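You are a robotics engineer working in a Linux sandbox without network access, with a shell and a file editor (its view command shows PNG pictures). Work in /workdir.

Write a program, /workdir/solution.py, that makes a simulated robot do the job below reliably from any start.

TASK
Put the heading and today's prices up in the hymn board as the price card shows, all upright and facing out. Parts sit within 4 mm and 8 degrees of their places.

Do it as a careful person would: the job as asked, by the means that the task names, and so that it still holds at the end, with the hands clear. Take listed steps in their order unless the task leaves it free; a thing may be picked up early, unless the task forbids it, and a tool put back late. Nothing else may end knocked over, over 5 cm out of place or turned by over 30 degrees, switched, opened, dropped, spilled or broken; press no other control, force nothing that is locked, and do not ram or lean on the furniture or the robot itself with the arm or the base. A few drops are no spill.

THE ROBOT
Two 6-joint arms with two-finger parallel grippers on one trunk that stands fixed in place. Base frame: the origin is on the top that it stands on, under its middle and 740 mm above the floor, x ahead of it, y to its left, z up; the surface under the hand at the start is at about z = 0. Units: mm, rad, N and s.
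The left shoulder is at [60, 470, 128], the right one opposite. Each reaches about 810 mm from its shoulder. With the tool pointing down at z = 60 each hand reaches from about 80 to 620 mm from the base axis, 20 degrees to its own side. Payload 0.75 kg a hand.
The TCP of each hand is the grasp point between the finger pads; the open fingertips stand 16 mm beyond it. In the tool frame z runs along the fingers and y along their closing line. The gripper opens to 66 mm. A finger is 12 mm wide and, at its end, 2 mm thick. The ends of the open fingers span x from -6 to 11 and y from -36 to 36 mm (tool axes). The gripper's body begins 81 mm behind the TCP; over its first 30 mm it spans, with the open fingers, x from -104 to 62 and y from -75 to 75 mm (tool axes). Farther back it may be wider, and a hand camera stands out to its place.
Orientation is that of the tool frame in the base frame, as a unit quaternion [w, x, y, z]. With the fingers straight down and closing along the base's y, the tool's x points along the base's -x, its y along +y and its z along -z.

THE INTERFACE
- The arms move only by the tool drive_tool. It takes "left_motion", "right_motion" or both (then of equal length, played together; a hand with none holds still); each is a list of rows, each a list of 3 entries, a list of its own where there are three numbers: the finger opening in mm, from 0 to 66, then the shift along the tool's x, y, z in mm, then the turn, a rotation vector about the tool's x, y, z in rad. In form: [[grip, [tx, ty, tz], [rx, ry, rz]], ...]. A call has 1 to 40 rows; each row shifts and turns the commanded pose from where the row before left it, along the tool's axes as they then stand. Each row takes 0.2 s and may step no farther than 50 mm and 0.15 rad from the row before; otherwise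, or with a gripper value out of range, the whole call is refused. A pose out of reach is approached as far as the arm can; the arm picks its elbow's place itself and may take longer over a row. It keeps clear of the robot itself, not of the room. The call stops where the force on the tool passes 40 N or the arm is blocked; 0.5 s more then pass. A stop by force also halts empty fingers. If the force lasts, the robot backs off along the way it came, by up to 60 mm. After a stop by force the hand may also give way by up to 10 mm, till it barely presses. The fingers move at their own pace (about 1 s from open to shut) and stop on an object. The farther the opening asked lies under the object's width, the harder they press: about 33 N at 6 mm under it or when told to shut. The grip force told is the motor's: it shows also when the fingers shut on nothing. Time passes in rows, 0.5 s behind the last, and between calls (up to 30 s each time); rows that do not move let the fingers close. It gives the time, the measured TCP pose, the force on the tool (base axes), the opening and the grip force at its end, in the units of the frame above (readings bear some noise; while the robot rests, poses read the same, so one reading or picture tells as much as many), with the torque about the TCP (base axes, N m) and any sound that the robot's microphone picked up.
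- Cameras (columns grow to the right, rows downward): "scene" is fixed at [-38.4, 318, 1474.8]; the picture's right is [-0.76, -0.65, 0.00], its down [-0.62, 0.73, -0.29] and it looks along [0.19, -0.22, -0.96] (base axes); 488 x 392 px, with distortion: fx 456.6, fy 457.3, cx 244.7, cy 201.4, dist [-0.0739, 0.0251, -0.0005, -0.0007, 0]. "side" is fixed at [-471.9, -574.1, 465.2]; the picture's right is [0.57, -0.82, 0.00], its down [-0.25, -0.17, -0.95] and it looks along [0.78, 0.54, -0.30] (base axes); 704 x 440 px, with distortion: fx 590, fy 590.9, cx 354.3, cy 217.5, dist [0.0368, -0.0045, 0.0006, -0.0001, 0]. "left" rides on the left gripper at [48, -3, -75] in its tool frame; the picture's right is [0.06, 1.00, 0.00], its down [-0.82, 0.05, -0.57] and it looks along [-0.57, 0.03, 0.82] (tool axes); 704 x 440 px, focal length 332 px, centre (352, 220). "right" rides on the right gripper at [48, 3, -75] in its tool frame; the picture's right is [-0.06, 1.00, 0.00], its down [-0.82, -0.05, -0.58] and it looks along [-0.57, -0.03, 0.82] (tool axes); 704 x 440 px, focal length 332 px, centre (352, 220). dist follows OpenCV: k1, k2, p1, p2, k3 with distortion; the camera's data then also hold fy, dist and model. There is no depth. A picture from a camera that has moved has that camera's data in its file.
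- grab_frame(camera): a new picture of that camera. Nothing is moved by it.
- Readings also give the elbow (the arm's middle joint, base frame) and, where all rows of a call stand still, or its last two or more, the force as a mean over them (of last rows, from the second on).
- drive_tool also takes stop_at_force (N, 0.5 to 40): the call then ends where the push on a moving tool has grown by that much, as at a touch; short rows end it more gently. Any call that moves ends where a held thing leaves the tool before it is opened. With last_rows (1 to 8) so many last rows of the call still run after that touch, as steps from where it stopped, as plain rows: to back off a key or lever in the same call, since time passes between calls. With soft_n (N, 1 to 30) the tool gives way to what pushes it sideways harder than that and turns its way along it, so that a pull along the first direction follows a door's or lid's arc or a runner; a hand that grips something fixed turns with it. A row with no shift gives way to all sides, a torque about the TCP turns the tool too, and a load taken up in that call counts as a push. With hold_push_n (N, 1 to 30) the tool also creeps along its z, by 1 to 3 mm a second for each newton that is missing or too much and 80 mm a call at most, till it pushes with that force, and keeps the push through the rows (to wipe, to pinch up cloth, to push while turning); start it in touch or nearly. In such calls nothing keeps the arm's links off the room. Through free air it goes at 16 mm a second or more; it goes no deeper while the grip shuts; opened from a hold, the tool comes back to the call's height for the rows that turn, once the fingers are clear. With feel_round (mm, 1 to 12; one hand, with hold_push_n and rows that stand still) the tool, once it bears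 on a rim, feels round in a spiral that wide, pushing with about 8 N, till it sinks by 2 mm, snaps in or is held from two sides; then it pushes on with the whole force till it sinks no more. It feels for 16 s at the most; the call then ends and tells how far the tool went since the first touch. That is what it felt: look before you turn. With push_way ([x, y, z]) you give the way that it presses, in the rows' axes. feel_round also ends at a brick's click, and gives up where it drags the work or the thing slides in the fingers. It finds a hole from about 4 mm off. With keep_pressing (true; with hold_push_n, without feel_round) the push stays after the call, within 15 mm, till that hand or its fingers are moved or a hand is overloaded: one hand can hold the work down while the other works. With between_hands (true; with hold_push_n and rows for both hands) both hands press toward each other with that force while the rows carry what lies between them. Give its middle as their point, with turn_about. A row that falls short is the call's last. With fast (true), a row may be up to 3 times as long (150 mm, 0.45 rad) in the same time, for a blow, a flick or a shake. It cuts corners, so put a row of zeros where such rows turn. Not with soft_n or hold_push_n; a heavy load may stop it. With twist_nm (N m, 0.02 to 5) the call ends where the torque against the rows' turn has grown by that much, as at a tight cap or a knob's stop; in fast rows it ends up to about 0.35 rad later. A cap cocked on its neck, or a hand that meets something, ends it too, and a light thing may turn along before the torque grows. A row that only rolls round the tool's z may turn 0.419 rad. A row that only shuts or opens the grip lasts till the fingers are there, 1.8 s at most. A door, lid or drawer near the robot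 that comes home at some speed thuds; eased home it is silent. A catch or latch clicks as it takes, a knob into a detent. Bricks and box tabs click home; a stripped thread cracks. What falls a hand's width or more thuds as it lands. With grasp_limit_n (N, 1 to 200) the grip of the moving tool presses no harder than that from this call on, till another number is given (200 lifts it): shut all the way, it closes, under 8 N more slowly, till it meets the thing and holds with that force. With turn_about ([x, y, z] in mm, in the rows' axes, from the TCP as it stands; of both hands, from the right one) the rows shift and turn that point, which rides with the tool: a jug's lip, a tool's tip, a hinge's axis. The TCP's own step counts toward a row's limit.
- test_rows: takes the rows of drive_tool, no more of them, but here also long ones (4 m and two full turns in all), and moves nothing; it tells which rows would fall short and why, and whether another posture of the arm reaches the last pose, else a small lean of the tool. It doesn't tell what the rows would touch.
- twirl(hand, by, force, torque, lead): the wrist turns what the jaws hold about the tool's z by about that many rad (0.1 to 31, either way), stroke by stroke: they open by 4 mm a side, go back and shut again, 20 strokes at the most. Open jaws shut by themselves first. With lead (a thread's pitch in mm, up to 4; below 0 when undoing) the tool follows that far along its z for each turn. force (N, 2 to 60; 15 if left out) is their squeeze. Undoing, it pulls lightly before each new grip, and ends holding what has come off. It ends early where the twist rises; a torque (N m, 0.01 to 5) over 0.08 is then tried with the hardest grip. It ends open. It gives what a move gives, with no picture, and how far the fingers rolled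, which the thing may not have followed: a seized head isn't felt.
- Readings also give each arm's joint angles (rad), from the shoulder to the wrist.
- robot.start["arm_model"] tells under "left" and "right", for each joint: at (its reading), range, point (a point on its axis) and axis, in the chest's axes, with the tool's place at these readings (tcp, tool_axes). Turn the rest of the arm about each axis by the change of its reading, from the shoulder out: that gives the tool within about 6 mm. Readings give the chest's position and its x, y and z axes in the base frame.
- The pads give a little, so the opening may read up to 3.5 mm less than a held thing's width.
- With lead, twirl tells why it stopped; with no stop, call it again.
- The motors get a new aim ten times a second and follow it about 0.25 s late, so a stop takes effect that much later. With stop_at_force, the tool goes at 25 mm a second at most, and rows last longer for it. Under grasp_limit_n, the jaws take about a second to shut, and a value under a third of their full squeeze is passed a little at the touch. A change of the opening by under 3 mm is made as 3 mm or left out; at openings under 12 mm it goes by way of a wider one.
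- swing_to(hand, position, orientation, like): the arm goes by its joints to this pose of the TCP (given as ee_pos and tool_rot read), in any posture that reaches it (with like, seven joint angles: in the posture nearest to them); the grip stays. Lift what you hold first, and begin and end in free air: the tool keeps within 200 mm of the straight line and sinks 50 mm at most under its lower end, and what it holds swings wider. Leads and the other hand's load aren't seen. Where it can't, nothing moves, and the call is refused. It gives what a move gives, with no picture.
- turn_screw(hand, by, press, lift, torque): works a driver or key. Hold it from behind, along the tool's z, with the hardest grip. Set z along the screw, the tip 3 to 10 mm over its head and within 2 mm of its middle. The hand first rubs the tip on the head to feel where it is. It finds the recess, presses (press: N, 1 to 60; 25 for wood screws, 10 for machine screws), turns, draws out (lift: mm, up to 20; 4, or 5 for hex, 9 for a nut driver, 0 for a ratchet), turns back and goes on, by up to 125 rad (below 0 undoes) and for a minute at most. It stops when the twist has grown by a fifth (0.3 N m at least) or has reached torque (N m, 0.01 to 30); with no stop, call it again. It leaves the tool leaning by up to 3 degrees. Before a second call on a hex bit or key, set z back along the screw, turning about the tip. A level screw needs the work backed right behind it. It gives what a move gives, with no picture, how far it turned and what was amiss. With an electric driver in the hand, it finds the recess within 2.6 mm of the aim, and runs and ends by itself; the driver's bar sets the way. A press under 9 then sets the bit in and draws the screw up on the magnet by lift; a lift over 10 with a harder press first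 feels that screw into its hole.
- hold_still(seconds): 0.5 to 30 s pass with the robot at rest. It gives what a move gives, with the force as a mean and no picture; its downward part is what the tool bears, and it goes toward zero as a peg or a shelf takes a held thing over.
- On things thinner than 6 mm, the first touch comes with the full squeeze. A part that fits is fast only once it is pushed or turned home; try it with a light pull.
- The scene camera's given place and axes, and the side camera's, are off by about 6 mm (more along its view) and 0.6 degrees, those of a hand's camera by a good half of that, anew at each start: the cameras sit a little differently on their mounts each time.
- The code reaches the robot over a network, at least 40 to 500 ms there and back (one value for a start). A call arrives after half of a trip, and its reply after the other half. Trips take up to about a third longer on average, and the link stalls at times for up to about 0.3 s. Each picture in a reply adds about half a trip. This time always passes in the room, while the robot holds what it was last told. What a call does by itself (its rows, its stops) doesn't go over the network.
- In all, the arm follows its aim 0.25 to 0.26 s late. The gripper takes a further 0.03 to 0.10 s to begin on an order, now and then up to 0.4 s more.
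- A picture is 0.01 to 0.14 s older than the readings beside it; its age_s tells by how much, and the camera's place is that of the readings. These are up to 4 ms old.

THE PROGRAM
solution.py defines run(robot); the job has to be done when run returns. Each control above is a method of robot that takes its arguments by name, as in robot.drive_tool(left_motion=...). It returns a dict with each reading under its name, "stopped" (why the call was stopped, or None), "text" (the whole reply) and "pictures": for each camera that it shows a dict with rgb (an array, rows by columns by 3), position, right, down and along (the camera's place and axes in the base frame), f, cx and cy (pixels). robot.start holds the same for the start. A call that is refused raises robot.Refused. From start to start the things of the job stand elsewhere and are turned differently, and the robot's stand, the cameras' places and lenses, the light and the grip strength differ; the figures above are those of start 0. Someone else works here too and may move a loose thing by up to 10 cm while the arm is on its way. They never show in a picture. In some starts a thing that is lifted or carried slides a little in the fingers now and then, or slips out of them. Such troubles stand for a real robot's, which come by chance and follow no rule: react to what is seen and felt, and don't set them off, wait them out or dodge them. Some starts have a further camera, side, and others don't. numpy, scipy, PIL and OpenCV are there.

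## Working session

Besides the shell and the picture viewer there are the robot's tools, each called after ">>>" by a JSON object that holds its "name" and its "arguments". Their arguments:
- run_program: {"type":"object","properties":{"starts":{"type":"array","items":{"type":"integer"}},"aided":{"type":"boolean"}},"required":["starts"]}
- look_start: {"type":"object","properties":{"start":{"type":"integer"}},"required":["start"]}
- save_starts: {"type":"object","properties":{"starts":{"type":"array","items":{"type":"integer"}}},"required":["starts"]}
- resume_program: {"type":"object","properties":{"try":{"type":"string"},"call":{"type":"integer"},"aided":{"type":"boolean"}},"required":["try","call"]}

Start 0 reads:
time_s: 0.0
left_ee_pos: [337.4, 105.0, 266.9]
left_tool_rot: [-0.007, 0.004, 1.0, 0.009]
left_wrist_force: [0.4, 0.9, 0.6]
left_ft_torque: [-0.05, 0.0, -0.02]
left_opening: 65.9
left_grasp_force: 0.1
left_joint angles: [0.92, 0.419, 0.0, 0.85, 0.002, 1.895, 0.913]
left_elbow: [167.0, 329.0, 377.8]
right_ee_pos: [309.5, -169.4, 268.4]
right_tool_rot: [-0.008, -0.003, 1.0, -0.008]
right_wrist_force: [1.0, 0.4, -0.2]
right_ft_torque: [0.01, -0.04, 0.02]
right_opening: 65.9
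right_grasp_force: 0.1
right_joint angles: [0.878, 0.134, 0.0, 1.265, 0.002, 1.763, 0.871]
right_elbow: [122.8, -394.0, 417.0]
chest position: [0.0, 0.0, 127.8]
chest axes: [[1.0, -0.0002, 0.0], [0.0002, 1.0, 0.0], [0.0, 0.0, 1.0]]
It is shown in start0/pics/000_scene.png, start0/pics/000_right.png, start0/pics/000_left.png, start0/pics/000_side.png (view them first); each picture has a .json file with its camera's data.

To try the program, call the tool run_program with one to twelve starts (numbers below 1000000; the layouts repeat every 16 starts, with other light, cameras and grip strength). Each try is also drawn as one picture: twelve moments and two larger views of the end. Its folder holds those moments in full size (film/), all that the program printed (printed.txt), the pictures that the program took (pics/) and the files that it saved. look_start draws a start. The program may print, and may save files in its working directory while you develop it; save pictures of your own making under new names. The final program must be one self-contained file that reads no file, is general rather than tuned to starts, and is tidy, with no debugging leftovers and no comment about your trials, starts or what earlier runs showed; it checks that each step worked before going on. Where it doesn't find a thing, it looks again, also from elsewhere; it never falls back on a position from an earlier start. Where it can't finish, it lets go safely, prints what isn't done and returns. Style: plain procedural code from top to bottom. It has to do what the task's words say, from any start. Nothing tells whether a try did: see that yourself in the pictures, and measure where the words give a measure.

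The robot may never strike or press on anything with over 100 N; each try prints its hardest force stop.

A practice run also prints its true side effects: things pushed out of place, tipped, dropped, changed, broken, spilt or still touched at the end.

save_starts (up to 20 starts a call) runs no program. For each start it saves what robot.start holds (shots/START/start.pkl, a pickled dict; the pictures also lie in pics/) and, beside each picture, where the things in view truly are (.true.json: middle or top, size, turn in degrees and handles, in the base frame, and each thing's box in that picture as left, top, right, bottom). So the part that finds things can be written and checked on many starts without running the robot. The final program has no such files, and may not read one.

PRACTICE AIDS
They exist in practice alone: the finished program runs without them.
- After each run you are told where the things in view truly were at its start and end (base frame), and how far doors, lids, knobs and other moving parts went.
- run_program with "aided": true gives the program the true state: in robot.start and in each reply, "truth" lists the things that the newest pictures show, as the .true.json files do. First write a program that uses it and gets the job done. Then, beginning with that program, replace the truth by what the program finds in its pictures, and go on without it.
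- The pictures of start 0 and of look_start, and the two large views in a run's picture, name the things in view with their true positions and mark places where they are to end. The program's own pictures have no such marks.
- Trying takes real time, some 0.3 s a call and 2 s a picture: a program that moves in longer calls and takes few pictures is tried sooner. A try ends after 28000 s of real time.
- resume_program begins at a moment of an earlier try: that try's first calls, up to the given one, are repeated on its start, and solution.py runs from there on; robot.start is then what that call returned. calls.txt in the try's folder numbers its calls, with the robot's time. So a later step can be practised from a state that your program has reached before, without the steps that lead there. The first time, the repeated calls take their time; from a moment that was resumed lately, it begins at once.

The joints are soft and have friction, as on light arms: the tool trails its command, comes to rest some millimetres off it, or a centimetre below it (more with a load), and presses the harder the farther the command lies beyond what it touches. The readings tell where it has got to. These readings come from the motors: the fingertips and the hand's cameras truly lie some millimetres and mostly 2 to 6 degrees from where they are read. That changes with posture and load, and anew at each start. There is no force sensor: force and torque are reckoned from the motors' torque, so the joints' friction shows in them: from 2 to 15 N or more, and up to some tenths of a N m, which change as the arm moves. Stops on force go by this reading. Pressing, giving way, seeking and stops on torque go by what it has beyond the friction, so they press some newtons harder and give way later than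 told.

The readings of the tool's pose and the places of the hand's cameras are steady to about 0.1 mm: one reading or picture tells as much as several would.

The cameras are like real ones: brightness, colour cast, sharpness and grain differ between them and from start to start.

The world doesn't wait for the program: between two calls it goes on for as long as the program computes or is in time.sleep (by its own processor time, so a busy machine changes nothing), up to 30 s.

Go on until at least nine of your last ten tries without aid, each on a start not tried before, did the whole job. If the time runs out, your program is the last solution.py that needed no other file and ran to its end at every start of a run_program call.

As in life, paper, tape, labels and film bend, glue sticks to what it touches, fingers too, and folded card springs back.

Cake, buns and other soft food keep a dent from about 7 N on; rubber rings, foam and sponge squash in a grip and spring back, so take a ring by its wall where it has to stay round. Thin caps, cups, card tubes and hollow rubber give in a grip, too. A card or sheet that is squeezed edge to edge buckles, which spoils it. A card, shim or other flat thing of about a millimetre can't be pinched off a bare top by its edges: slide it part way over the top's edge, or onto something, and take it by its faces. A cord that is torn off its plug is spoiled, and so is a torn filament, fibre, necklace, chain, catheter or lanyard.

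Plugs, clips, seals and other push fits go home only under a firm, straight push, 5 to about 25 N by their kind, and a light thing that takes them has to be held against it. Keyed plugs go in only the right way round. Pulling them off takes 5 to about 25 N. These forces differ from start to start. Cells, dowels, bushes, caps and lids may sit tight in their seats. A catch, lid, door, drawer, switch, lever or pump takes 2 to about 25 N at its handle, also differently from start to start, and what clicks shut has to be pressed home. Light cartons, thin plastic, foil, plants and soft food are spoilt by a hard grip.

```bash
cd /workdir; ls -laR . | head -50; for f in start0/pics/*.json; do echo $f; cat $f; echo; done; nproc; python3 -V; pip list 2>/dev/null
```

```text
.:
total 16
drwxr-xr-x  4 agent agent 4096 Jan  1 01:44 .
drwxr-xr-x 22 root  root  4096 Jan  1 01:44 ..
drwxr-xr-x  2 agent agent 4096 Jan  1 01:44 pics
drwxr-xr-x  3 agent agent 4096 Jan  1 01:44 start0

./pics:
total 8
drwxr-xr-x 2 agent agent 4096 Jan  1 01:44 .
drwxr-xr-x 4 agent agent 4096 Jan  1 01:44 ..

./start0:
total 12
drwxr-xr-x 3 agent agent 4096 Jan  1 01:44 .
drwxr-xr-x 4 agent agent 4096 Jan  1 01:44 ..
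drwxr-xr-x 2 agent agent 4096 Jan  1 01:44 pics

./start0/pics:
total 1564
drwxr-xr-x 2 agent agent   4096 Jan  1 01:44 .
drwxr-xr-x 3 agent agent   4096 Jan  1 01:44 ..
-rw-r--r-- 1 agent agent    195 Jan  1  1970 000_left.json
-rw-r--r-- 1 agent agent 390613 Jan  1  1970 000_left.png
-rw-r--r-- 1 agent agent    198 Jan  1  1970 000_right.json
-rw-r--r-- 1 agent agent 414879 Jan  1  1970 000_right.png
-rw-r--r-- 1 agent agent    277 Jan  1  1970 000_scene.json
-rw-r--r-- 1 agent agent 297671 Jan  1  1970 000_scene.png
-rw-r--r-- 1 agent agent    276 Jan  1  1970 000_side.json
-rw-r--r-- 1 agent agent 465479 Jan  1  1970 000_side.png
start0/pics/000_left.json
{"position": [289.8, 101.2, 342.4], "right": [-0.0519, 0.9984, 0.0191], "down": [0.8252, 0.0322, 0.5639], "along": [0.5625, 0.0451, -0.8256], "f": 331.9, "cx": 352.0, "cy": 220.0, "age_s": 0.048}
start0/pics/000_right.json
{"position": [262.1, -166.0, 343.3], "right": [0.0551, 0.9984, -0.0167], "down": [0.8256, -0.0361, 0.5631], "along": [0.5616, -0.0448, -0.8262], "f": 331.9, "cx": 352.0, "cy": 220.0, "age_s": 0.052}
start0/pics/000_scene.json
{"position": [-38.4, 318.0, 1474.8], "right": [-0.7596, -0.6504, 0.0], "down": [-0.6232, 0.7278, -0.2864], "along": [0.1863, -0.2176, -0.9581], "f": 456.6, "cx": 244.7, "cy": 201.4, "fy": 457.3, "dist": [-0.0739, 0.0251, -0.0005, -0.0007, 0], "model": "radial", "age_s": 0.047}
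start0/pics/000_side.json
{"position": [-471.9, -574.1, 465.2], "right": [0.5697, -0.8218, 0.0], "down": [-0.2479, -0.1719, -0.9534], "along": [0.7836, 0.5432, -0.3017], "f": 590.0, "cx": 354.3, "cy": 217.5, "fy": 590.9, "dist": [0.0368, -0.0045, 0.0006, -0.0001, 0], "model": "radial", "age_s": 0.052}
2
Python 3.13.15
```

View /workdir/start0/pics/000_scene.png

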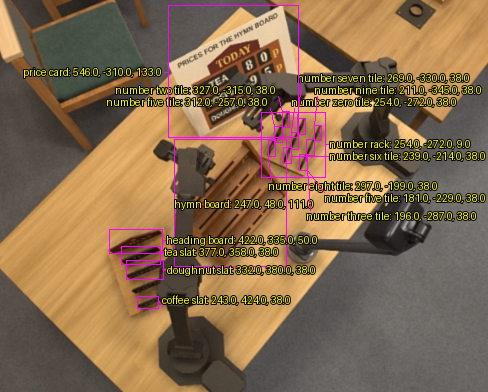

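View /workdir/start0/pics/000_right.png

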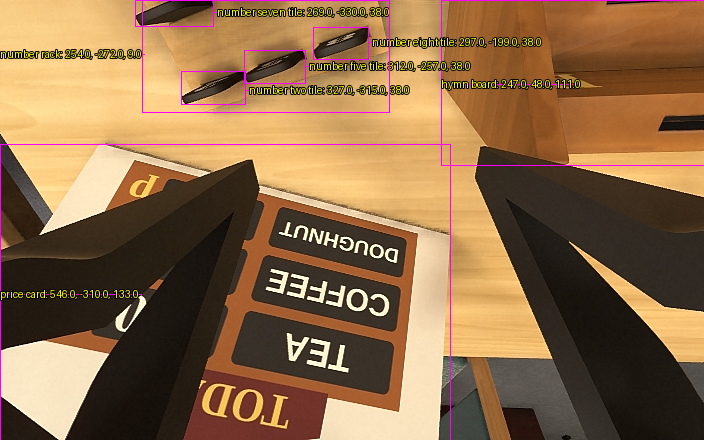

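View /workdir/start0/pics/000_left.png

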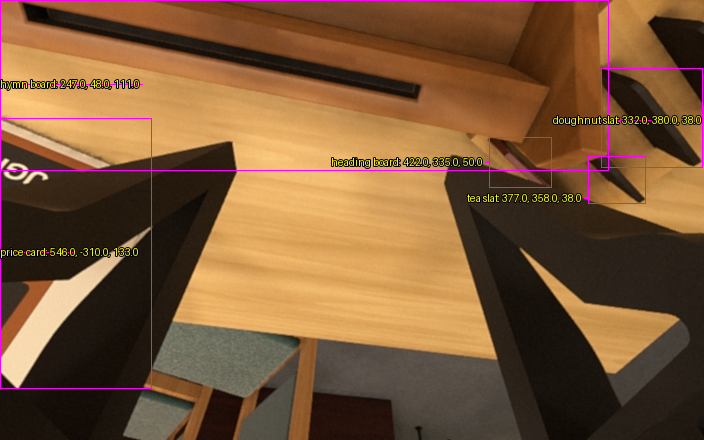

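View /workdir/start0/pics/000_side.png

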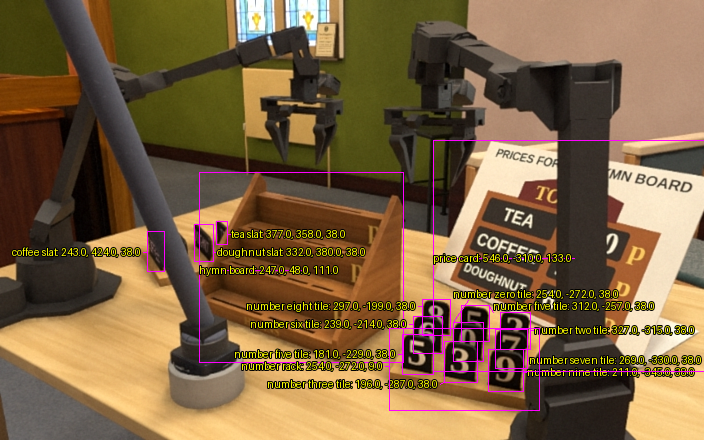

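>>> {"name": "save_starts", "arguments": {"starts": [0,1,2,3,4,5,6,7,8,9,10,11,12,13,14,15]}}

```text
shots/0: start.pkl, pics/000_scene.true.json, pics/000_right.true.json, pics/000_left.true.json, pics/000_side.true.json
shots/1: start.pkl, pics/000_scene.true.json, pics/000_right.true.json, pics/000_left.true.json, pics/000_side.true.json
shots/2: start.pkl, pics/000_scene.true.json, pics/000_right.true.json, pics/000_left.true.json, pics/000_side.true.json
shots/3: start.pkl, pics/000_scene.true.json, pics/000_right.true.json, pics/000_left.true.json, pics/000_side.true.json
shots/4: start.pkl, pics/000_scene.true.json, pics/000_right.true.json, pics/000_left.true.json, pics/000_side.true.json
shots/5: start.pkl, pics/000_scene.true.json, pics/000_right.true.json, pics/000_left.true.json, pics/000_side.true.json
shots/6: start.pkl, pics/000_scene.true.json, pics/000_right.true.json, pics/000_left.true.json, pics/000_side.true.json
shots/7: start.pkl, pics/000_scene.true.json, pics/000_right.true.json, pics/000_left.true.json, pics/000_side.true.json
shots/8: start.pkl, pics/000_scene.true.json, pics/000_right.true.json, pics/000_left.true.json, pics/000_side.true.json
shots/9: start.pkl, pics/000_scene.true.json, pics/000_right.true.json, pics/000_left.true.json, pics/000_side.true.json
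shots/10: start.pkl, pics/000_scene.true.json, pics/000_right.true.json, pics/000_left.true.json, pics/000_side.true.json
shots/11: start.pkl, pics/000_scene.true.json, pics/000_right.true.json, pics/000_left.true.json, pics/000_side.true.json
shots/12: start.pkl, pics/000_scene.true.json, pics/000_right.true.json, pics/000_left.true.json, pics/000_side.true.json
shots/13: start.pkl, pics/000_scene.true.json, pics/000_right.true.json, pics/000_left.true.json, pics/000_side.true.json
shots/14: start.pkl, pics/000_scene.true.json, pics/000_right.true.json, pics/000_left.true.json, pics/000_side.true.json
shots/15: start.pkl, pics/000_scene.true.json, pics/000_right.true.json, pics/000_left.true.json, pics/000_side.true.json
```

>>> {"name": "look_start", "arguments": {"start": 1}}

```text
time_s: 0.0
left_ee_pos: [396.7, 470.7, 298.6]
left_tool_rot: [-0.011, 0.002, 1.0, 0.0]
left_wrist_force: [-0.1, -0.4, -0.4]
left_ft_torque: [0.01, 0.05, 0.03]
left_opening: 65.9
left_grasp_force: 0.1
left_joint angles: [-0.002, -0.037, 0.0, 1.377, 0.0, 1.822, -0.007]
left_elbow: [109.0, 470.1, 430.1]
right_ee_pos: [281.6, -215.2, 305.8]
right_tool_rot: [-0.006, -0.002, 1.0, -0.006]
right_wrist_force: [1.2, -1.0, 0.4]
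right_ft_torque: [-0.04, 0.05, -0.02]
right_opening: 65.9
right_grasp_force: 0.0
right_joint angles: [0.855, -0.03, 0.0, 1.344, 0.002, 1.843, 0.85]
right_elbow: [93.0, -432.0, 430.0]
chest position: [-0.0, 0.1, 128.0]
chest axes: [[1.0, -0.0002, 0.0], [0.0002, 1.0, 0.0], [0.0, 0.0, 1.0]]
pictures: runs/002_start1/pics/000_scene.png, runs/002_start1/pics/000_right.png, runs/002_start1/pics/000_left.png, runs/002_start1/pics/000_side.png
```

```bash
cd /workdir; ls shots/0 shots/0/pics runs/002_start1/*; for c in scene side; do cat shots/0/pics/000_$c.true.json; echo; done; python3 -c "
import pickle
s=pickle.load(open('shots/0/start.pkl','rb'))
for k,v in s.items():
    if k=='pictures':
        for c,p in v.items(): print(c,{a:(b.shape if a=='rgb' else b) for a,b in p.items()})
    else: print(k,v)
import cv2,scipy,numpy,PIL
print(cv2.__version__,scipy.__version__,numpy.__version__,PIL.__version__)
"; free -g; which gcc g++ cc; fc-list | head -30; find / -name "*.ttf" -o -name "*.otf" 2>/dev/null | head
```

```text
runs/002_start1/pics:
000_left.json
000_left.png
000_right.json
000_right.png
000_scene.json
000_scene.png
000_side.json
000_side.png

shots/0:
pics
start.pkl

shots/0/pics:
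000_left.json
000_left.png
000_left.true.json
000_right.json
000_right.png
000_right.true.json
000_scene.json
000_scene.png
000_scene.true.json
000_side.json
000_side.png
000_side.true.json
{"time_s": 0.0, "things": [{"name": "hymn board", "centre": [247.0, 48.0, 111.0], "size": [314.0, 186.0, 222.0], "yaw": -90.0, "tilt": 0, "foot_top_z": [0.0, 222.0], "box": [174, 139, 286, 266]}, {"name": "heading board", "centre": [422.0, 335.0, 50.0], "size": [170.0, 6.0, 88.0], "yaw": -116.0, "tilt": 0, "foot_top_z": [6.0, 94.0], "box": [109, 229, 162, 253]}, {"name": "tea slat", "centre": [377.0, 358.0, 38.0], "size": [120.0, 6.0, 64.0], "yaw": -116.0, "tilt": 0, "foot_top_z": [6.0, 70.0], "box": [121, 246, 160, 264]}, {"name": "number eight tile", "centre": [297.0, -199.0, 38.0], "size": [42.0, 6.0, 64.0], "yaw": -75.0, "tilt": 0, "foot_top_z": [6.0, 70.0], "box": [268, 140, 275, 156]}, {"name": "number zero tile", "centre": [254.0, -272.0, 38.0], "size": [42.0, 6.0, 64.0], "yaw": -75.0, "tilt": 0, "foot_top_z": [6.0, 70.0], "box": [291, 132, 298, 149]}, {"name": "coffee slat", "centre": [243.0, 424.0, 38.0], "size": [120.0, 6.0, 64.0], "yaw": -116.0, "tilt": 0, "foot_top_z": [6.0, 70.0], "box": [137, 296, 158, 308]}, {"name": "number nine tile", "centre": [211.0, -345.0, 38.0], "size": [42.0, 6.0, 64.0], "yaw": -75.0, "tilt": 0, "foot_top_z": [6.0, 70.0], "box": [314, 125, 321, 140]}, {"name": "number five tile", "centre": [312.0, -257.0, 38.0], "size": [42.0, 6.0, 64.0], "yaw": -75.0, "tilt": 0, "foot_top_z": [6.0, 70.0], "box": [274, 126, 282, 142]}, {"name": "doughnut slat", "centre": [332.0, 380.0, 38.0], "size": [120.0, 6.0, 64.0], "yaw": -116.0, "tilt": 0, "foot_top_z": [6.0, 70.0], "box": [126, 260, 163, 279]}, {"name": "number six tile", "centre": [239.0, -214.0, 38.0],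 "size": [42.0, 6.0, 64.0], "yaw": -75.0, "tilt": 0, "foot_top_z": [6.0, 70.0], "box": [283, 147, 291, 163]}, {"name": "number five tile", "centre": [181.0, -229.0, 38.0], "size": [42.0, 6.0, 64.0], "yaw": -75.0, "tilt": 0, "foot_top_z": [6.0, 70.0], "box": [299, 154, 307, 170]}, {"name": "number two tile", "centre": [327.0, -315.0, 38.0], "size": [42.0, 6.0, 64.0], "yaw": -75.0, "tilt": 0, "foot_top_z": [6.0, 70.0], "box": [282, 111, 289, 127]}, {"name": "number seven tile", "centre": [269.0, -330.0, 38.0], "size": [42.0, 6.0, 64.0], "yaw": -75.0, "tilt": 0, "foot_top_z": [6.0, 70.0], "box": [297, 118, 305, 134]}, {"name": "number three tile", "centre": [196.0, -287.0, 38.0], "size": [42.0, 6.0, 64.0], "yaw": -75.0, "tilt": 0, "foot_top_z": [6.0, 70.0], "box": [306, 139, 314, 155]}, {"name": "number rack", "centre": [254.0, -272.0, 9.0], "size": [190.0, 160.0, 18.0], "yaw": -75.0, "tilt": 0, "foot_top_z": [0.0, 18.0], "box": [261, 112, 325, 177]}, {"name": "price card", "centre": [546.0, -310.0, 133.0], "size": [420.0, 193.0, 265.0], "yaw": -108.0, "tilt": 0, "foot_top_z": [0.0, 265.0], "box": [168, 5, 298, 137]}]}
{"time_s": 0.0, "things": [{"name": "hymn board", "centre": [247.0, 48.0, 111.0], "size": [314.0, 186.0, 222.0], "yaw": -90.0, "tilt": 0, "foot_top_z": [0.0, 222.0], "box": [199, 172, 403, 362]}, {"name": "heading board", "centre": [422.0, 335.0, 50.0], "size": [170.0, 6.0, 88.0], "yaw": -116.0, "tilt": 0, "foot_top_z": [6.0, 94.0]}, {"name": "tea slat", "centre": [377.0, 358.0, 38.0], "size": [120.0, 6.0, 64.0], "yaw": -116.0, "tilt": 0, "foot_top_z": [6.0, 70.0], "box": [216, 221, 227, 244]}, {"name": "number eight tile", "centre": [297.0, -199.0, 38.0], "size": [42.0, 6.0, 64.0], "yaw": -75.0, "tilt": 0, "foot_top_z": [6.0, 70.0], "box": [422, 299, 450, 335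]}, {"name": "number zero tile", "centre": [254.0, -272.0, 38.0], "size": [42.0, 6.0, 64.0], "yaw": -75.0, "tilt": 0, "foot_top_z": [6.0, 70.0], "box": [453, 322, 483, 361]}, {"name": "coffee slat", "centre": [243.0, 424.0, 38.0], "size": [120.0, 6.0, 64.0], "yaw": -116.0, "tilt": 0, "foot_top_z": [6.0, 70.0], "box": [147, 231, 164, 271]}, {"name": "number nine tile", "centre": [211.0, -345.0, 38.0], "size": [42.0, 6.0, 64.0], "yaw": -75.0, "tilt": 0, "foot_top_z": [6.0, 70.0], "box": [488, 349, 523, 391]}, {"name": "number five tile", "centre": [312.0, -257.0, 38.0], "size": [42.0, 6.0, 64.0], "yaw": -75.0, "tilt": 0, "foot_top_z": [6.0, 70.0], "box": [461, 305, 489, 341]}, {"name": "doughnut slat", "centre": [332.0, 380.0, 38.0], "size": [120.0, 6.0, 64.0], "yaw": -116.0, "tilt": 0, "foot_top_z": [6.0, 70.0], "box": [194, 224, 213, 261]}, {"name": "number six tile", "centre": [239.0, -214.0, 38.0], "size": [42.0, 6.0, 64.0], "yaw": -75.0, "tilt": 0, "foot_top_z": [6.0, 70.0], "box": [413, 316, 442, 353]}, {"name": "number five tile", "centre": [181.0, -229.0, 38.0], "size": [42.0, 6.0, 64.0], "yaw": -75.0, "tilt": 0, "foot_top_z": [6.0, 70.0], "box": [402, 334, 433, 374]}, {"name": "number two tile", "centre": [327.0, -315.0, 38.0], "size": [42.0, 6.0, 64.0], "yaw": -75.0, "tilt": 0, "foot_top_z": [6.0, 70.0], "box": [500, 312, 530, 349]}, {"name": "number seven tile", "centre": [269.0, -330.0, 38.0], "size": [42.0, 6.0, 64.0], "yaw": -75.0, "tilt": 0, "foot_top_z": [6.0, 70.0], "box": [495, 329, 527, 368]}, {"name": "number three tile", "centre": [196.0, -287.0, 38.0], "size": [42.0, 6.0, 64.0], "yaw": -75.0, "tilt": 0, "foot_top_z": [6.0, 70.0], "box": [444, 341, 477, 382]}, {"name": "number rack", "centre": [254.0, -272.0, 9.0], "size": [190.0, 160.0, 18.0], "yaw":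 -75.0, "tilt": 0, "foot_top_z": [0.0, 18.0], "box": [389, 328, 539, 410]}, {"name": "price card", "centre": [546.0, -310.0, 133.0], "size": [420.0, 193.0, 265.0], "yaw": -108.0, "tilt": 0, "foot_top_z": [0.0, 265.0], "box": [433, 140, 716, 371]}]}
stopped None
text time_s: 0.0
left_ee_pos: [337.4, 105.0, 266.9]
left_tool_rot: [-0.007, 0.004, 1.0, 0.009]
left_wrist_force: [0.4, 0.9, 0.6]
left_ft_torque: [-0.05, 0.0, -0.02]
left_opening: 65.9
left_grasp_force: 0.1
left_joint angles: [0.92, 0.419, 0.0, 0.85, 0.002, 1.895, 0.913]
left_elbow: [167.0, 329.0, 377.8]
right_ee_pos: [309.5, -169.4, 268.4]
right_tool_rot: [-0.008, -0.003, 1.0, -0.008]
right_wrist_force: [1.0, 0.4, -0.2]
right_ft_torque: [0.01, -0.04, 0.02]
right_opening: 65.9
right_grasp_force: 0.1
right_joint angles: [0.878, 0.134, 0.0, 1.265, 0.002, 1.763, 0.871]
right_elbow: [122.8, -394.0, 417.0]
chest position: [0.0, 0.0, 127.8]
chest axes: [[1.0, -0.0002, 0.0], [0.0002, 1.0, 0.0], [0.0, 0.0, 1.0]]
time_s 0.0
left_ee_pos [337.4, 105.0, 266.9]
left_tool_rot [-0.007, 0.004, 1.0, 0.009]
left_wrist_force [0.4, 0.9, 0.6]
left_ft_torque [-0.05, 0.0, -0.02]
left_opening 65.9
left_grasp_force 0.1
left_joint angles [0.92, 0.419, 0.0, 0.85, 0.002, 1.895, 0.913]
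left_elbow [167.0, 329.0, 377.8]
right_ee_pos [309.5, -169.4, 268.4]
right_tool_rot [-0.008, -0.003, 1.0, -0.008]
right_wrist_force [1.0, 0.4, -0.2]
right_ft_torque [0.01, -0.04, 0.02]
right_opening 65.9
right_grasp_force 0.1
right_joint angles [0.878, 0.134, 0.0, 1.265, 0.002, 1.763, 0.871]
right_elbow [122.8, -394.0, 417.0]
chest position [0.0, 0.0, 127.8]
chest axes [[1.0, -0.0002, 0.0], [0.0002, 1.0, 0.0], [0.0, 0.0, 1.0]]
scene {'position': array([ -38.4,  318. , 1474.8]), 'right': array([-0.7596, -0.6504,  0.    ]), 'down': array([-0.6232,  0.7278, -0.2864]), 'along': array([ 0.1863, -0.2176, -0.9581]), 'f': 456.6, 'cx': 244.7, 'cy': 201.4, 'fy': 457.3, 'dist': array([-0.0739,  0.0251, -0.0005, -0.0007,  0.    ]), 'model': 'radial', 'age_s': 0.047, 'rgb': (392, 488, 3)}
right {'position': array([ 262.1, -166. ,  343.3]), 'right': array([ 0.0551,  0.9984, -0.0167]), 'down': array([ 0.8256, -0.0361,  0.5631]), 'along': array([ 0.5616, -0.0448, -0.8262]), 'f': 331.9, 'cx': 352.0, 'cy': 220.0, 'age_s': 0.052, 'rgb': (440, 704, 3)}
left {'position': array([289.8, 101.2, 342.4]), 'right': array([-0.0519,  0.9984,  0.0191]), 'down': array([0.8252, 0.0322, 0.5639]), 'along': array([ 0.5625,  0.0451, -0.8256]), 'f': 331.9, 'cx': 352.0, 'cy': 220.0, 'age_s': 0.048, 'rgb': (440, 704, 3)}
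side {'position': array([-471.9, -574.1,  465.2]), 'right': array([ 0.5697, -0.8218,  0.    ]), 'down': array([-0.2479, -0.1719, -0.9534]), 'along': array([ 0.7836,  0.5432, -0.3017]), 'f': 590.0, 'cx': 354.3, 'cy': 217.5, 'fy': 590.9, 'dist': array([ 0.0368, -0.0045,  0.0006, -0.0001,  0.    ]), 'model': 'radial', 'age_s': 0.052, 'rgb': (440, 704, 3)}
arm_model {'left': {'at': [0.92014, 0.4194, 0.0, 0.85032, 0.00122, 1.89508, 0.91316], 'range': [[-3.05433, 3.05433], [-1.81514, 1.22173], [0.0, 0.0], [0.03491, 3.10669], [-3.05433, 3.05433], [-1.8326, 2.19911], [-3.05433, 3.05433]], 'point': [[60.0, 470.0, -48.0], [60.0, 470.0, 0.0], [60.0, 470.0, 0.0], [166.9, 329.5, 249.8], [282.6, 177.5, 309.1], [340.4, 101.5, 338.7], [338.9, 103.4, 234.0]], 'axis': [[0.0, 0.0, -1.0], [0.7957, 0.6056, 0.0], [0.0, 0.0, 0.0], [0.7957, 0.6056, 0.0], [-0.5784, 0.7599, -0.2965], [0.796, 0.6054, -0.0012], [0.015, -0.0178, 0.9997]], 'slides': [False, False, False, False, False, False, False], 'tcp': [337.5, 105.1, 139.1], 'tool_axes': [[-0.9999, 0.0066, 0.0144], [0.0069, 0.9998, 0.0177], [-0.0142, 0.0178, -0.9997]]}, 'right': {'at': [0.87738, 0.13526, 0.0, 1.26519, 0.00192, 1.76348, 0.87179], 'range': [[-3.05433, 3.05433], [-1.81514, 1.22173], [0.0, 0.0], [0.03491, 3.10669], [-3.05433, 3.05433], [-1.8326, 2.19911], [-3.05433, 3.05433]], 'point': [[60.0, -470.0, -48.0], [60.0, -470.0, 0.0], [60.0, -470.0, 0.0], [123.6, -393.5, 289.3], [249.5, -241.9, 323.2], [312.5, -166.1, 340.1], [310.9, -167.8, 235.4]], 'axis': [[0.0, 0.0, 1.0], [-0.7691, 0.6391, 0.0], [0.0, 0.0, 0.0], [-0.7691, 0.6391, 0.0], [0.6299, 0.758, 0.1695], [-0.7693, 0.6389, 0.0018], [-0.0157, -0.016, -0.9997]], 'slides': [False, False, False, False, False, False, False], 'tcp': [309.4, -169.3, 140.4], 'tool_axes': [[-0.9999, -0.0051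, 0.015], [-0.0053, 0.9999, -0.016], [-0.0149, -0.016, -0.9998]]}}
4.12.0 1.16.1 2.3.5 12.3.0
               total        used        free      shared  buff/cache   available
Mem:               3           0           3           0           0           3
Swap:              0           0           0
which: no g++ in (/usr/local/sbin:/usr/local/bin:/usr/sbin:/usr/bin:/sbin:/bin)
which: no cc in (/usr/local/sbin:/usr/local/bin:/usr/sbin:/usr/bin:/sbin:/bin)
bash: fc-list: command not found
```

View /workdir/runs/002_start1/pics/000_side.png

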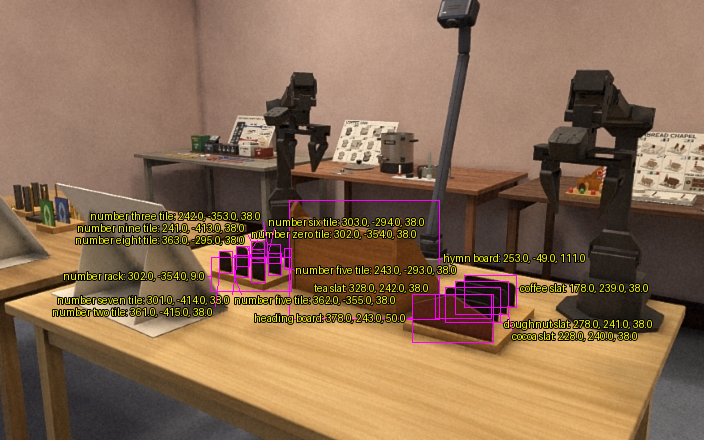

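View /workdir/runs/002_start1/pics/000_scene.png

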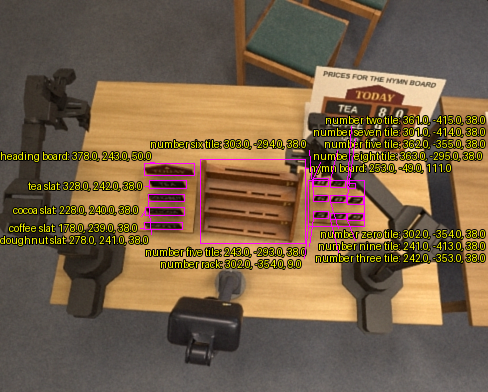

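```bash
cd /workdir; mkdir -p v; cat > mont.py <<'E'
import cv2,numpy as np,pickle,json,glob
S=[pickle.load(open(f'shots/{i}/start.pkl','rb')) for i in range(16)]
for cam in ['scene','side','left','right']:
  for h in range(2):
    ims=[]
    for i in range(h*8,h*8+8):
        p=S[i]['pictures'].get(cam)
        im=p['rgb'][:,:,::-1].copy() if p else np.zeros((440,704,3),np.uint8)
        cv2.putText(im,str(i),(5,25),0,1,(0,255,255),2)
        im=cv2.resize(im,(488,392) if cam=='scene' else (500,312),interpolation=cv2.INTER_AREA)
        ims.append(im)
    cv2.imwrite(f'v/m_{cam}{h}.png',np.vstack([np.hstack(ims[:4]),np.hstack(ims[4:])]))
for i in range(16):
    T={}
    for f in glob.glob(f'shots/{i}/pics/*.true.json'):
        for t in json.load(open(f))['things']:
            T[(t['name'],tuple(t['centre']))]=t
    print('---',i,{c:(p['rgb'].shape[:2],p['position'].round().tolist(),p['f']) for c,p in S[i]['pictures'].items()})
    print('; '.join(f"{t['name'].replace('number ','').replace(' tile','')} {[int(x) for x in t['centre'][:2]]} {int(t['yaw'])}"+(f" {t['size']}" if t['name'] in('hymn board','price card','number rack') or 'rack' in t['name'] else '') for k,t in sorted(T.items())))
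E
python3 mont.py
```

```text
--- 0 {'scene': ((392, 488), [-38.0, 318.0, 1475.0], 456.6), 'right': ((440, 704), [262.0, -166.0, 343.0], 331.9), 'left': ((440, 704), [290.0, 101.0, 342.0], 331.9), 'side': ((440, 704), [-472.0, -574.0, 465.0], 590.0)}
coffee slat [243, 424] -116; doughnut slat [332, 380] -116; heading board [422, 335] -116; hymn board [247, 48] -90 [314.0, 186.0, 222.0]; eight [297, -199] -75; five [181, -229] -75; five [312, -257] -75; nine [211, -345] -75; rack [254, -272] -75 [190.0, 160.0, 18.0]; seven [269, -330] -75; six [239, -214] -75; three [196, -287] -75; two [327, -315] -75; zero [254, -272] -75; price card [546, -310] -108 [420.0, 193.0, 265.0]; tea slat [377, 358] -116
--- 1 {'scene': ((392, 488), [-111.0, -58.0, 1220.0], 361.0), 'right': ((440, 704), [234.0, -212.0, 381.0], 331.9), 'left': ((440, 704), [349.0, 468.0, 374.0], 331.9), 'side': ((440, 704), [1394.0, 718.0, 496.0], 590.0)}
cocoa slat [228, 240] -89; coffee slat [178, 239] -89; doughnut slat [278, 241] -89; heading board [378, 243] -89; hymn board [253, -49] -94 [314.0, 186.0, 222.0]; eight [363, -295] -91; five [243, -293] -91; five [362, -355] -91; nine [241, -413] -91; rack [302, -354] -91 [190.0, 160.0, 18.0]; seven [301, -414] -91; six [303, -294] -91; three [242, -353] -91; two [361, -415] -91; zero [302, -354] -91; tea slat [328, 242] -89
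--- 2 {'scene': ((392, 488), [-72.0, 44.0, 1469.0], 493.1), 'right': ((440, 704), [277.0, -135.0, 343.0], 331.9), 'left': ((440, 704), [281.0, 131.0, 343.0], 331.9), 'side': ((440, 704), [1073.0, -299.0, 554.0], 568.7)}
cocoa slat [375, 355] -90; coffee slat [325, 355] -90; doughnut slat [425, 355] -90; heading board [525, 355] -90; hymn board [264, 45] -91 [314.0, 186.0, 222.0]; eight [311, -179] -67; five [201, -226] -67; five [335, -234] -67; nine [248, -337] -67; rack [279, -258] -67 [190.0, 160.0, 18.0]; seven [303, -313] -67; six [256, -203] -67; three [224, -281] -67; two [358, -289] -67; zero [279, -258] -67; tea slat [475, 355] -90
--- 3 {'scene': ((392, 488), [358.0, -133.0, 1499.0], 456.4), 'right': ((440, 704), [224.0, -90.0, 376.0], 331.9), 'left': ((440, 704), [206.0, 136.0, 379.0], 331.9), 'side': ((440, 704), [112.0, -864.0, 377.0], 567.7)}
cocoa slat [259, 385] -107; coffee slat [212, 399] -107; doughnut slat [307, 370] -107; heading board [403, 341] -107; hymn board [338, 60] -88 [314.0, 186.0, 222.0]; eight [329, -175] -68; five [217, -219] -68; five [351, -230] -68; nine [261, -330] -68; rack [295, -252] -68 [190.0, 160.0, 18.0]; seven [317, -308] -68; six [273, -197] -68; three [239, -274] -68; two [373, -286] -68; zero [295, -252] -68; tea slat [355, 355] -107
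--- 4 {'scene': ((392, 488), [-166.0, -73.0, 1155.0], 432.3), 'right': ((440, 704), [288.0, -108.0, 342.0], 331.9), 'left': ((440, 704), [215.0, 121.0, 374.0], 331.9), 'side': ((440, 704), [-412.0, -696.0, 606.0], 590.0)}
coffee slat [182, 355] -92; doughnut slat [282, 351] -92; heading board [381, 348] -92; hymn board [325, 55] -86 [314.0, 186.0, 222.0]; eight [314, -237] -115; five [206, -185] -115; five [288, -291] -115; nine [154, -294] -115; rack [234, -265] -115 [190.0, 160.0, 18.0]; seven [208, -319] -115; six [260, -211] -115; three [180, -240] -115; two [263, -345] -115; zero [234, -265] -115; price card [577, -282] -87 [420.0, 193.0, 265.0]; tea slat [332, 350] -92
--- 5 {'scene': ((392, 488), [497.0, -216.0, 1561.0], 402.5), 'right': ((440, 704), [230.0, -70.0, 342.0], 331.9), 'left': ((440, 704), [243.0, 200.0, 344.0], 331.9), 'side': ((440, 704), [-215.0, -1168.0, 1446.0], 590.0)}
cocoa slat [258, 414] -83; coffee slat [208, 407] -83; doughnut slat [308, 420] -83; heading board [407, 433] -83; hymn board [243, 95] -99 [314.0, 186.0, 222.0]; eight [318, -141] -64; five [211, -194] -64; five [345, -195] -64; nine [264, -302] -64; rack [291, -222] -64 [190.0, 160.0, 18.0]; seven [318, -276] -64; six [265, -168] -64; three [237, -248] -64; two [371, -249] -64; zero [291, -222] -64; tea slat [357, 427] -83
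--- 6 {'scene': ((392, 488), [194.0, 226.0, 1158.0], 373.3), 'right': ((440, 704), [282.0, -122.0, 342.0], 331.9), 'left': ((440, 704), [268.0, 160.0, 344.0], 331.9), 'side': ((440, 704), [-1006.0, -933.0, 866.0], 590.0)}
cocoa slat [380, 332] -81; coffee slat [330, 324] -81; doughnut slat [429, 340] -81; heading board [528, 356] -81; hymn board [286, 38] -87 [314.0, 186.0, 222.0]; eight [252, -182] -74; five [137, -215] -74; five [268, -240] -74; nine [169, -330] -74; rack [210, -256] -74 [190.0, 160.0, 18.0]; seven [227, -314] -74; six [194, -199] -74; two [284, -298] -74; zero [210, -256] -74; price card [527, -228] -97 [420.0, 193.0, 265.0]; tea slat [478, 348] -81
--- 7 {'scene': ((392, 488), [-192.0, -130.0, 1187.0], 402.0), 'right': ((440, 704), [254.0, -466.0, 399.0], 331.9), 'left': ((440, 704), [284.0, 254.0, 345.0], 331.9), 'side': ((440, 704), [957.0, -1087.0, 474.0], 590.0)}
cocoa slat [261, 415] -77; coffee slat [212, 404] -77; doughnut slat [309, 426] -77; heading board [407, 448] -77; hymn board [188, 108] -83 [314.0, 186.0, 222.0]; eight [285, -169] -113; five [174, -122] -113; five [261, -225] -113; nine [127, -233] -113; seven [183, -256] -113; six [229, -146] -113; two [238, -280] -113; zero [206, -201] -113; price card [523, -288] -77 [420.0, 193.0, 265.0]; slat rack [309, 426] -77 [200.0, 230.0, 18.0]; tea slat [358, 437] -77
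--- 8 {'scene': ((392, 488), [-194.0, -106.0, 1577.0], 483.4), 'right': ((440, 704), [311.0, -310.0, 344.0], 331.9), 'left': ((440, 704), [350.0, 465.0, 338.0], 331.9), 'side': ((440, 704), [-151.0, -1408.0, 465.0], 590.0)}
coffee slat [183, 267] -89; doughnut slat [283, 268] -89; heading board [383, 269] -89; hymn board [309, -59] -94 [314.0, 186.0, 222.0]; eight [333, -294] -83; five [214, -308] -83; five [341, -353] -83; nine [229, -428] -83; rack [281, -361] -83 [190.0, 160.0, 18.0]; seven [288, -420] -83; six [274, -301] -83; three [221, -368] -83; two [348, -413] -83; zero [281, -361] -83; price card [597, -448] -87 [420.0, 193.0, 265.0]; tea slat [333, 269] -89
--- 9 {'scene': ((392, 488), [-271.0, -139.0, 1496.0], 493.1), 'right': ((440, 704), [286.0, -116.0, 343.0], 331.9), 'left': ((440, 704), [280.0, 131.0, 344.0], 331.9), 'side': ((440, 704), [-450.0, -682.0, 608.0], 590.0)}
coffee slat [208, 400] -104; doughnut slat [305, 375] -104; heading board [402, 350] -104; hymn board [258, 55] -94 [314.0, 186.0, 222.0]; eight [274, -203] -102; five [157, -178] -102; five [262, -262] -102; nine [132, -296] -102; rack [203, -250] -102 [190.0, 160.0, 18.0]; seven [191, -308] -102; six [216, -191] -102; three [144, -237] -102; two [249, -321] -102; zero [203, -250] -102; price card [546, -310] -95 [420.0, 193.0, 265.0]; tea slat [354, 362] -104
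--- 10 {'scene': ((392, 488), [-133.0, 73.0, 1186.0], 372.4), 'right': ((440, 704), [266.0, -274.0, 403.0], 331.9), 'left': ((440, 704), [254.0, 468.0, 399.0], 331.9), 'side': ((440, 704), [0.0, -972.0, 557.0], 590.0)}
coffee slat [108, 249] -89; doughnut slat [208, 251] -89; heading board [308, 254] -89; hymn board [283, -64] -91 [314.0, 186.0, 222.0]; eight [325, -280] -84; five [206, -293] -84; five [332, -340] -84; nine [219, -413] -84; rack [272, -346] -84 [190.0, 160.0, 18.0]; seven [279, -406] -84; six [266, -287] -84; three [212, -353] -84; two [338, -400] -84; zero [272, -346] -84; price card [510, -383] -93 [420.0, 193.0, 265.0]; tea slat [258, 252] -89
--- 11 {'scene': ((392, 488), [-51.0, -123.0, 1195.0], 369.4), 'right': ((440, 704), [272.0, -147.0, 343.0], 331.9), 'left': ((440, 704), [223.0, 98.0, 384.0], 331.9), 'side': ((440, 704), [-843.0, -784.0, 546.0], 590.0)}
cocoa slat [264, 386] -103; coffee slat [216, 397] -103; doughnut slat [313, 374] -103; heading board [411, 352] -103; hymn board [330, 52] -81 [314.0, 186.0, 222.0]; eight [241, -188] -80; five [123, -208] -80; five [251, -247] -80; nine [143, -326] -80; rack [192, -257] -80 [190.0, 160.0, 18.0]; seven [202, -316] -80; six [182, -198] -80; three [133, -267] -80; two [261, -306] -80; zero [192, -257] -80; tea slat [362, 363] -103
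--- 12 {'scene': ((392, 488), [-35.0, -77.0, 1201.0], 360.7), 'right': ((440, 704), [285.0, -251.0, 344.0], 331.9), 'left': ((440, 704), [350.0, 465.0, 337.0], 331.9), 'side': ((440, 704), [-443.0, 1027.0, 717.0], 590.0)}
cocoa slat [295, 303] -110; coffee slat [248, 320] -110; doughnut slat [342, 286] -110; heading board [435, 251] -110; hymn board [282, -44] -84 [314.0, 186.0, 222.0]; eight [358, -295] -73; five [243, -330] -73; five [376, -352] -73; nine [279, -445] -73; rack [318, -370] -73 [190.0, 160.0, 18.0]; seven [336, -427] -73; six [301, -312] -73; three [261, -387] -73; two [393, -410] -73; zero [318, -370] -73; tea slat [389, 268] -110
--- 13 {'scene': ((392, 488), [270.0, -76.0, 1181.0], 345.6), 'right': ((440, 704), [226.0, -90.0, 381.0], 331.9), 'left': ((440, 704), [229.0, 80.0, 364.0], 331.9), 'side': ((440, 704), [-411.0, 597.0, 538.0], 590.0)}
cocoa slat [285, 354] -98; coffee slat [235, 361] -98; doughnut slat [334, 347] -98; heading board [433, 333] -98; hymn board [282, 50] -95 [314.0, 186.0, 222.0]; eight [383, -210] -83; five [264, -226] -83; five [390, -270] -83; nine [279, -345] -83; rack [331, -278] -83 [190.0, 160.0, 18.0]; seven [339, -337] -83; six [323, -218] -83; three [271, -285] -83; two [398, -329] -83; zero [331, -278] -83; tea slat [384, 340] -98
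--- 14 {'scene': ((392, 488), [-242.0, -239.0, 1469.0], 493.1), 'right': ((440, 704), [292.0, -240.0, 344.0], 331.9), 'left': ((440, 704), [237.0, 44.0, 342.0], 331.9), 'side': ((440, 704), [1398.0, 612.0, 451.0], 590.0)}
coffee slat [182, 277] -72; doughnut slat [278, 308] -72; heading board [373, 338] -72; hymn board [249, -3] -92 [314.0, 186.0, 222.0]; eight [261, -229] -56; five [161, -296] -56; five [294, -279] -56; nine [228, -395] -56; rack [244, -312] -56 [190.0, 160.0, 18.0]; seven [278, -362] -56; six [211, -262] -56; three [195, -345] -56; two [328, -329] -56; zero [244, -312] -56; price card [592, -336] -89 [420.0, 193.0, 265.0]; tea slat [325, 323] -72
--- 15 {'scene': ((392, 488), [416.0, -164.0, 1515.0], 488.8), 'right': ((440, 704), [274.0, -143.0, 343.0], 331.9), 'left': ((440, 704), [281.0, 132.0, 343.0], 331.9), 'side': ((440, 704), [-1441.0, -1916.0, 1285.0], 590.0)}
cocoa slat [303, 372] -81; coffee slat [253, 364] -81; doughnut slat [352, 380] -81; heading board [451, 396] -81; hymn board [297, 59] -85 [314.0, 186.0, 222.0]; eight [387, -207] -82; five [268, -224] -82; five [395, -267] -82; nine [284, -342] -82; rack [336, -275] -82 [190.0, 160.0, 18.0]; seven [344, -334] -82; six [328, -215] -82; three [276, -283] -82; two [403, -326] -82; zero [336, -275] -82; tea slat [401, 388] -81
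```

View /workdir/v/m_scene0.png

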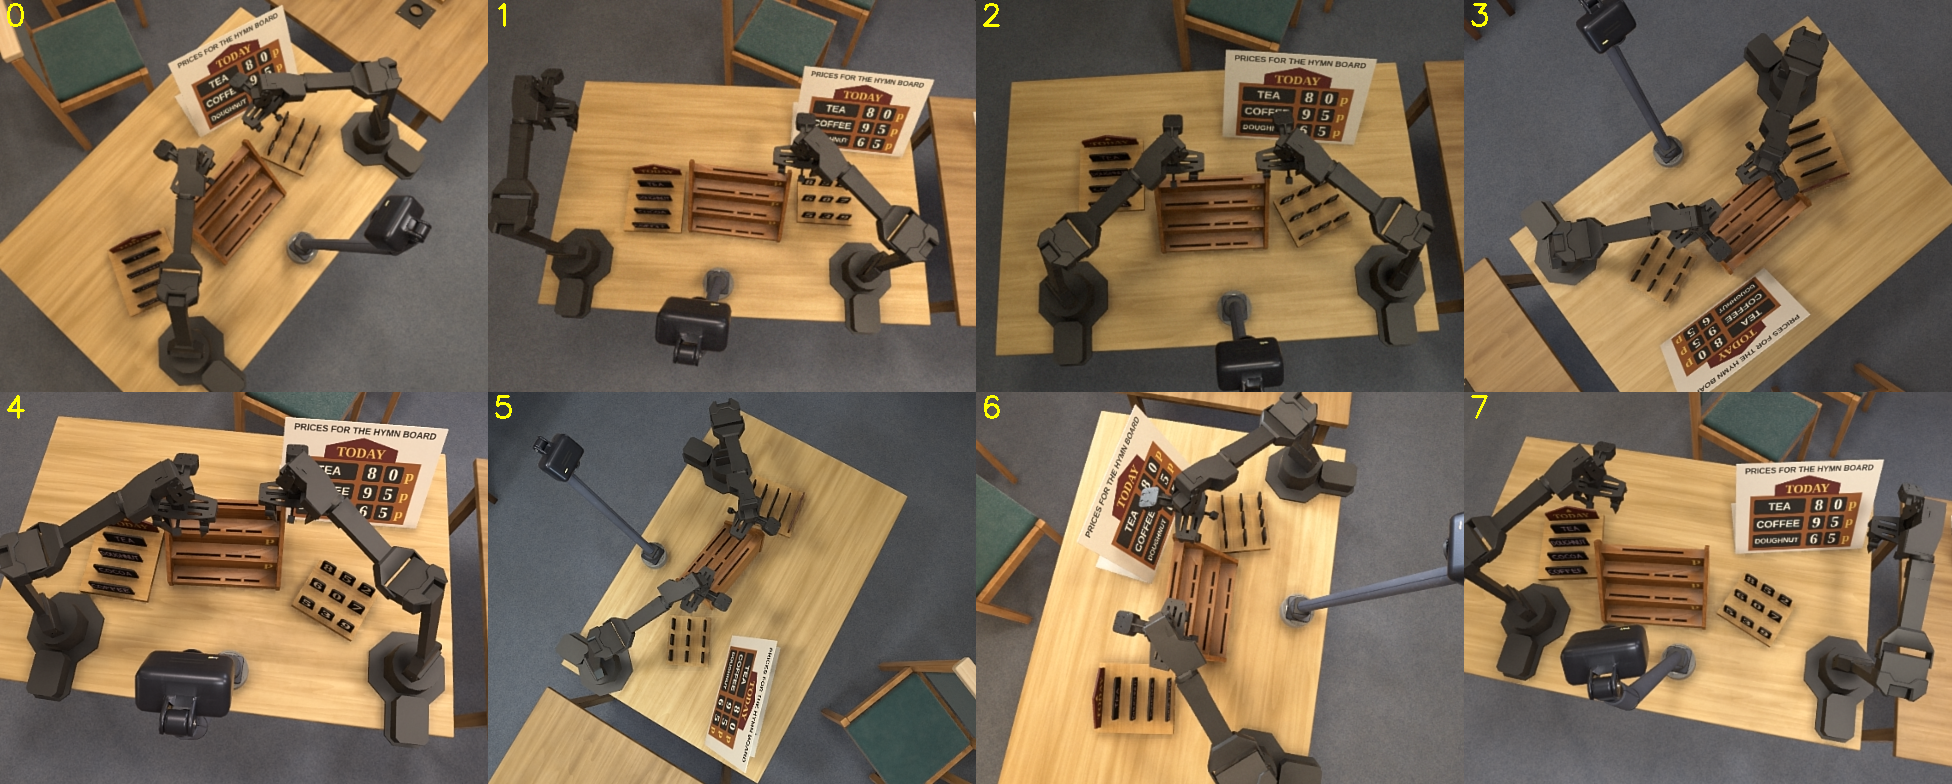

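View /workdir/v/m_scene1.png

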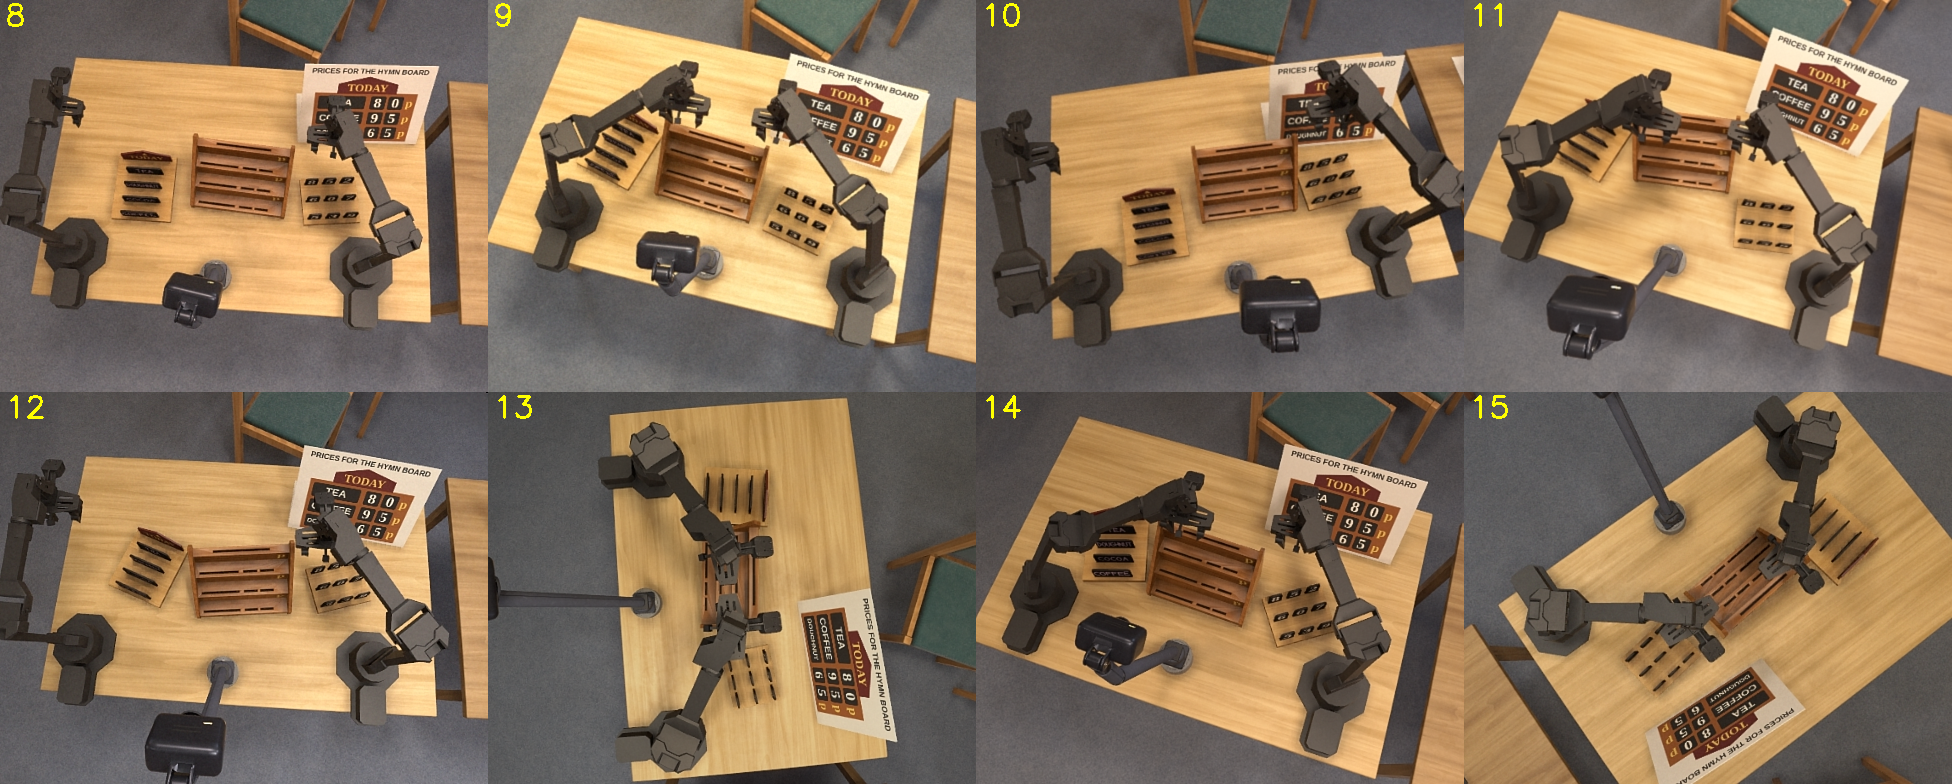

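```bash
cd /workdir; python3 -c "
import cv2,numpy as np
a=cv2.imread('shots/0/pics/000_side.png')[130:420,130:704]
b=cv2.imread('shots/9/pics/000_side.png')[130:420,130:704]
cv2.imwrite('v/a.png',cv2.resize(np.vstack([a,b]),None,fx=2.5,fy=2.5,interpolation=cv2.INTER_CUBIC))
"; cat start0/pics/*.true.json 2>/dev/null | head -3; cat shots/0/pics/000_left.true.json | head -c 900
```

```text
{"time_s": 0.0, "things": [{"name": "hymn board", "centre": [247.0, 48.0, 111.0], "size": [314.0, 186.0, 222.0], "yaw": -90.0, "tilt": 0, "foot_top_z": [0.0, 222.0], "box": [0, 0, 608, 170]}, {"name": "heading board", "centre": [422.0, 335.0, 50.0], "size": [170.0, 6.0, 88.0], "yaw": -116.0, "tilt": 0, "foot_top_z": [6.0, 94.0], "box": [489, 137, 551, 187]}, {"name": "tea slat", "centre": [377.0, 358.0, 38.0], "size": [120.0, 6.0, 64.0], "yaw": -116.0, "tilt": 0, "foot_top_z": [6.0, 70.0], "box": [588, 156, 645, 203]}, {"name": "number eight tile", "centre": [297.0, -199.0, 38.0], "size": [42.0, 6.0, 64.0], "yaw": -75.0, "tilt": 0, "foot_top_z": [6.0, 70.0]}, {"name": "number zero tile", "centre": [254.0, -272.0, 38.0], "size": [42.0, 6.0, 64.0], "yaw": -75.0, "tilt": 0, "foot_top_z": [6.0, 70.0]}, {"name": "coffee slat", "centre": [243.0, 424.0, 38.0], "size": [120.0, 6.0, 64.0], "yaw":
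```

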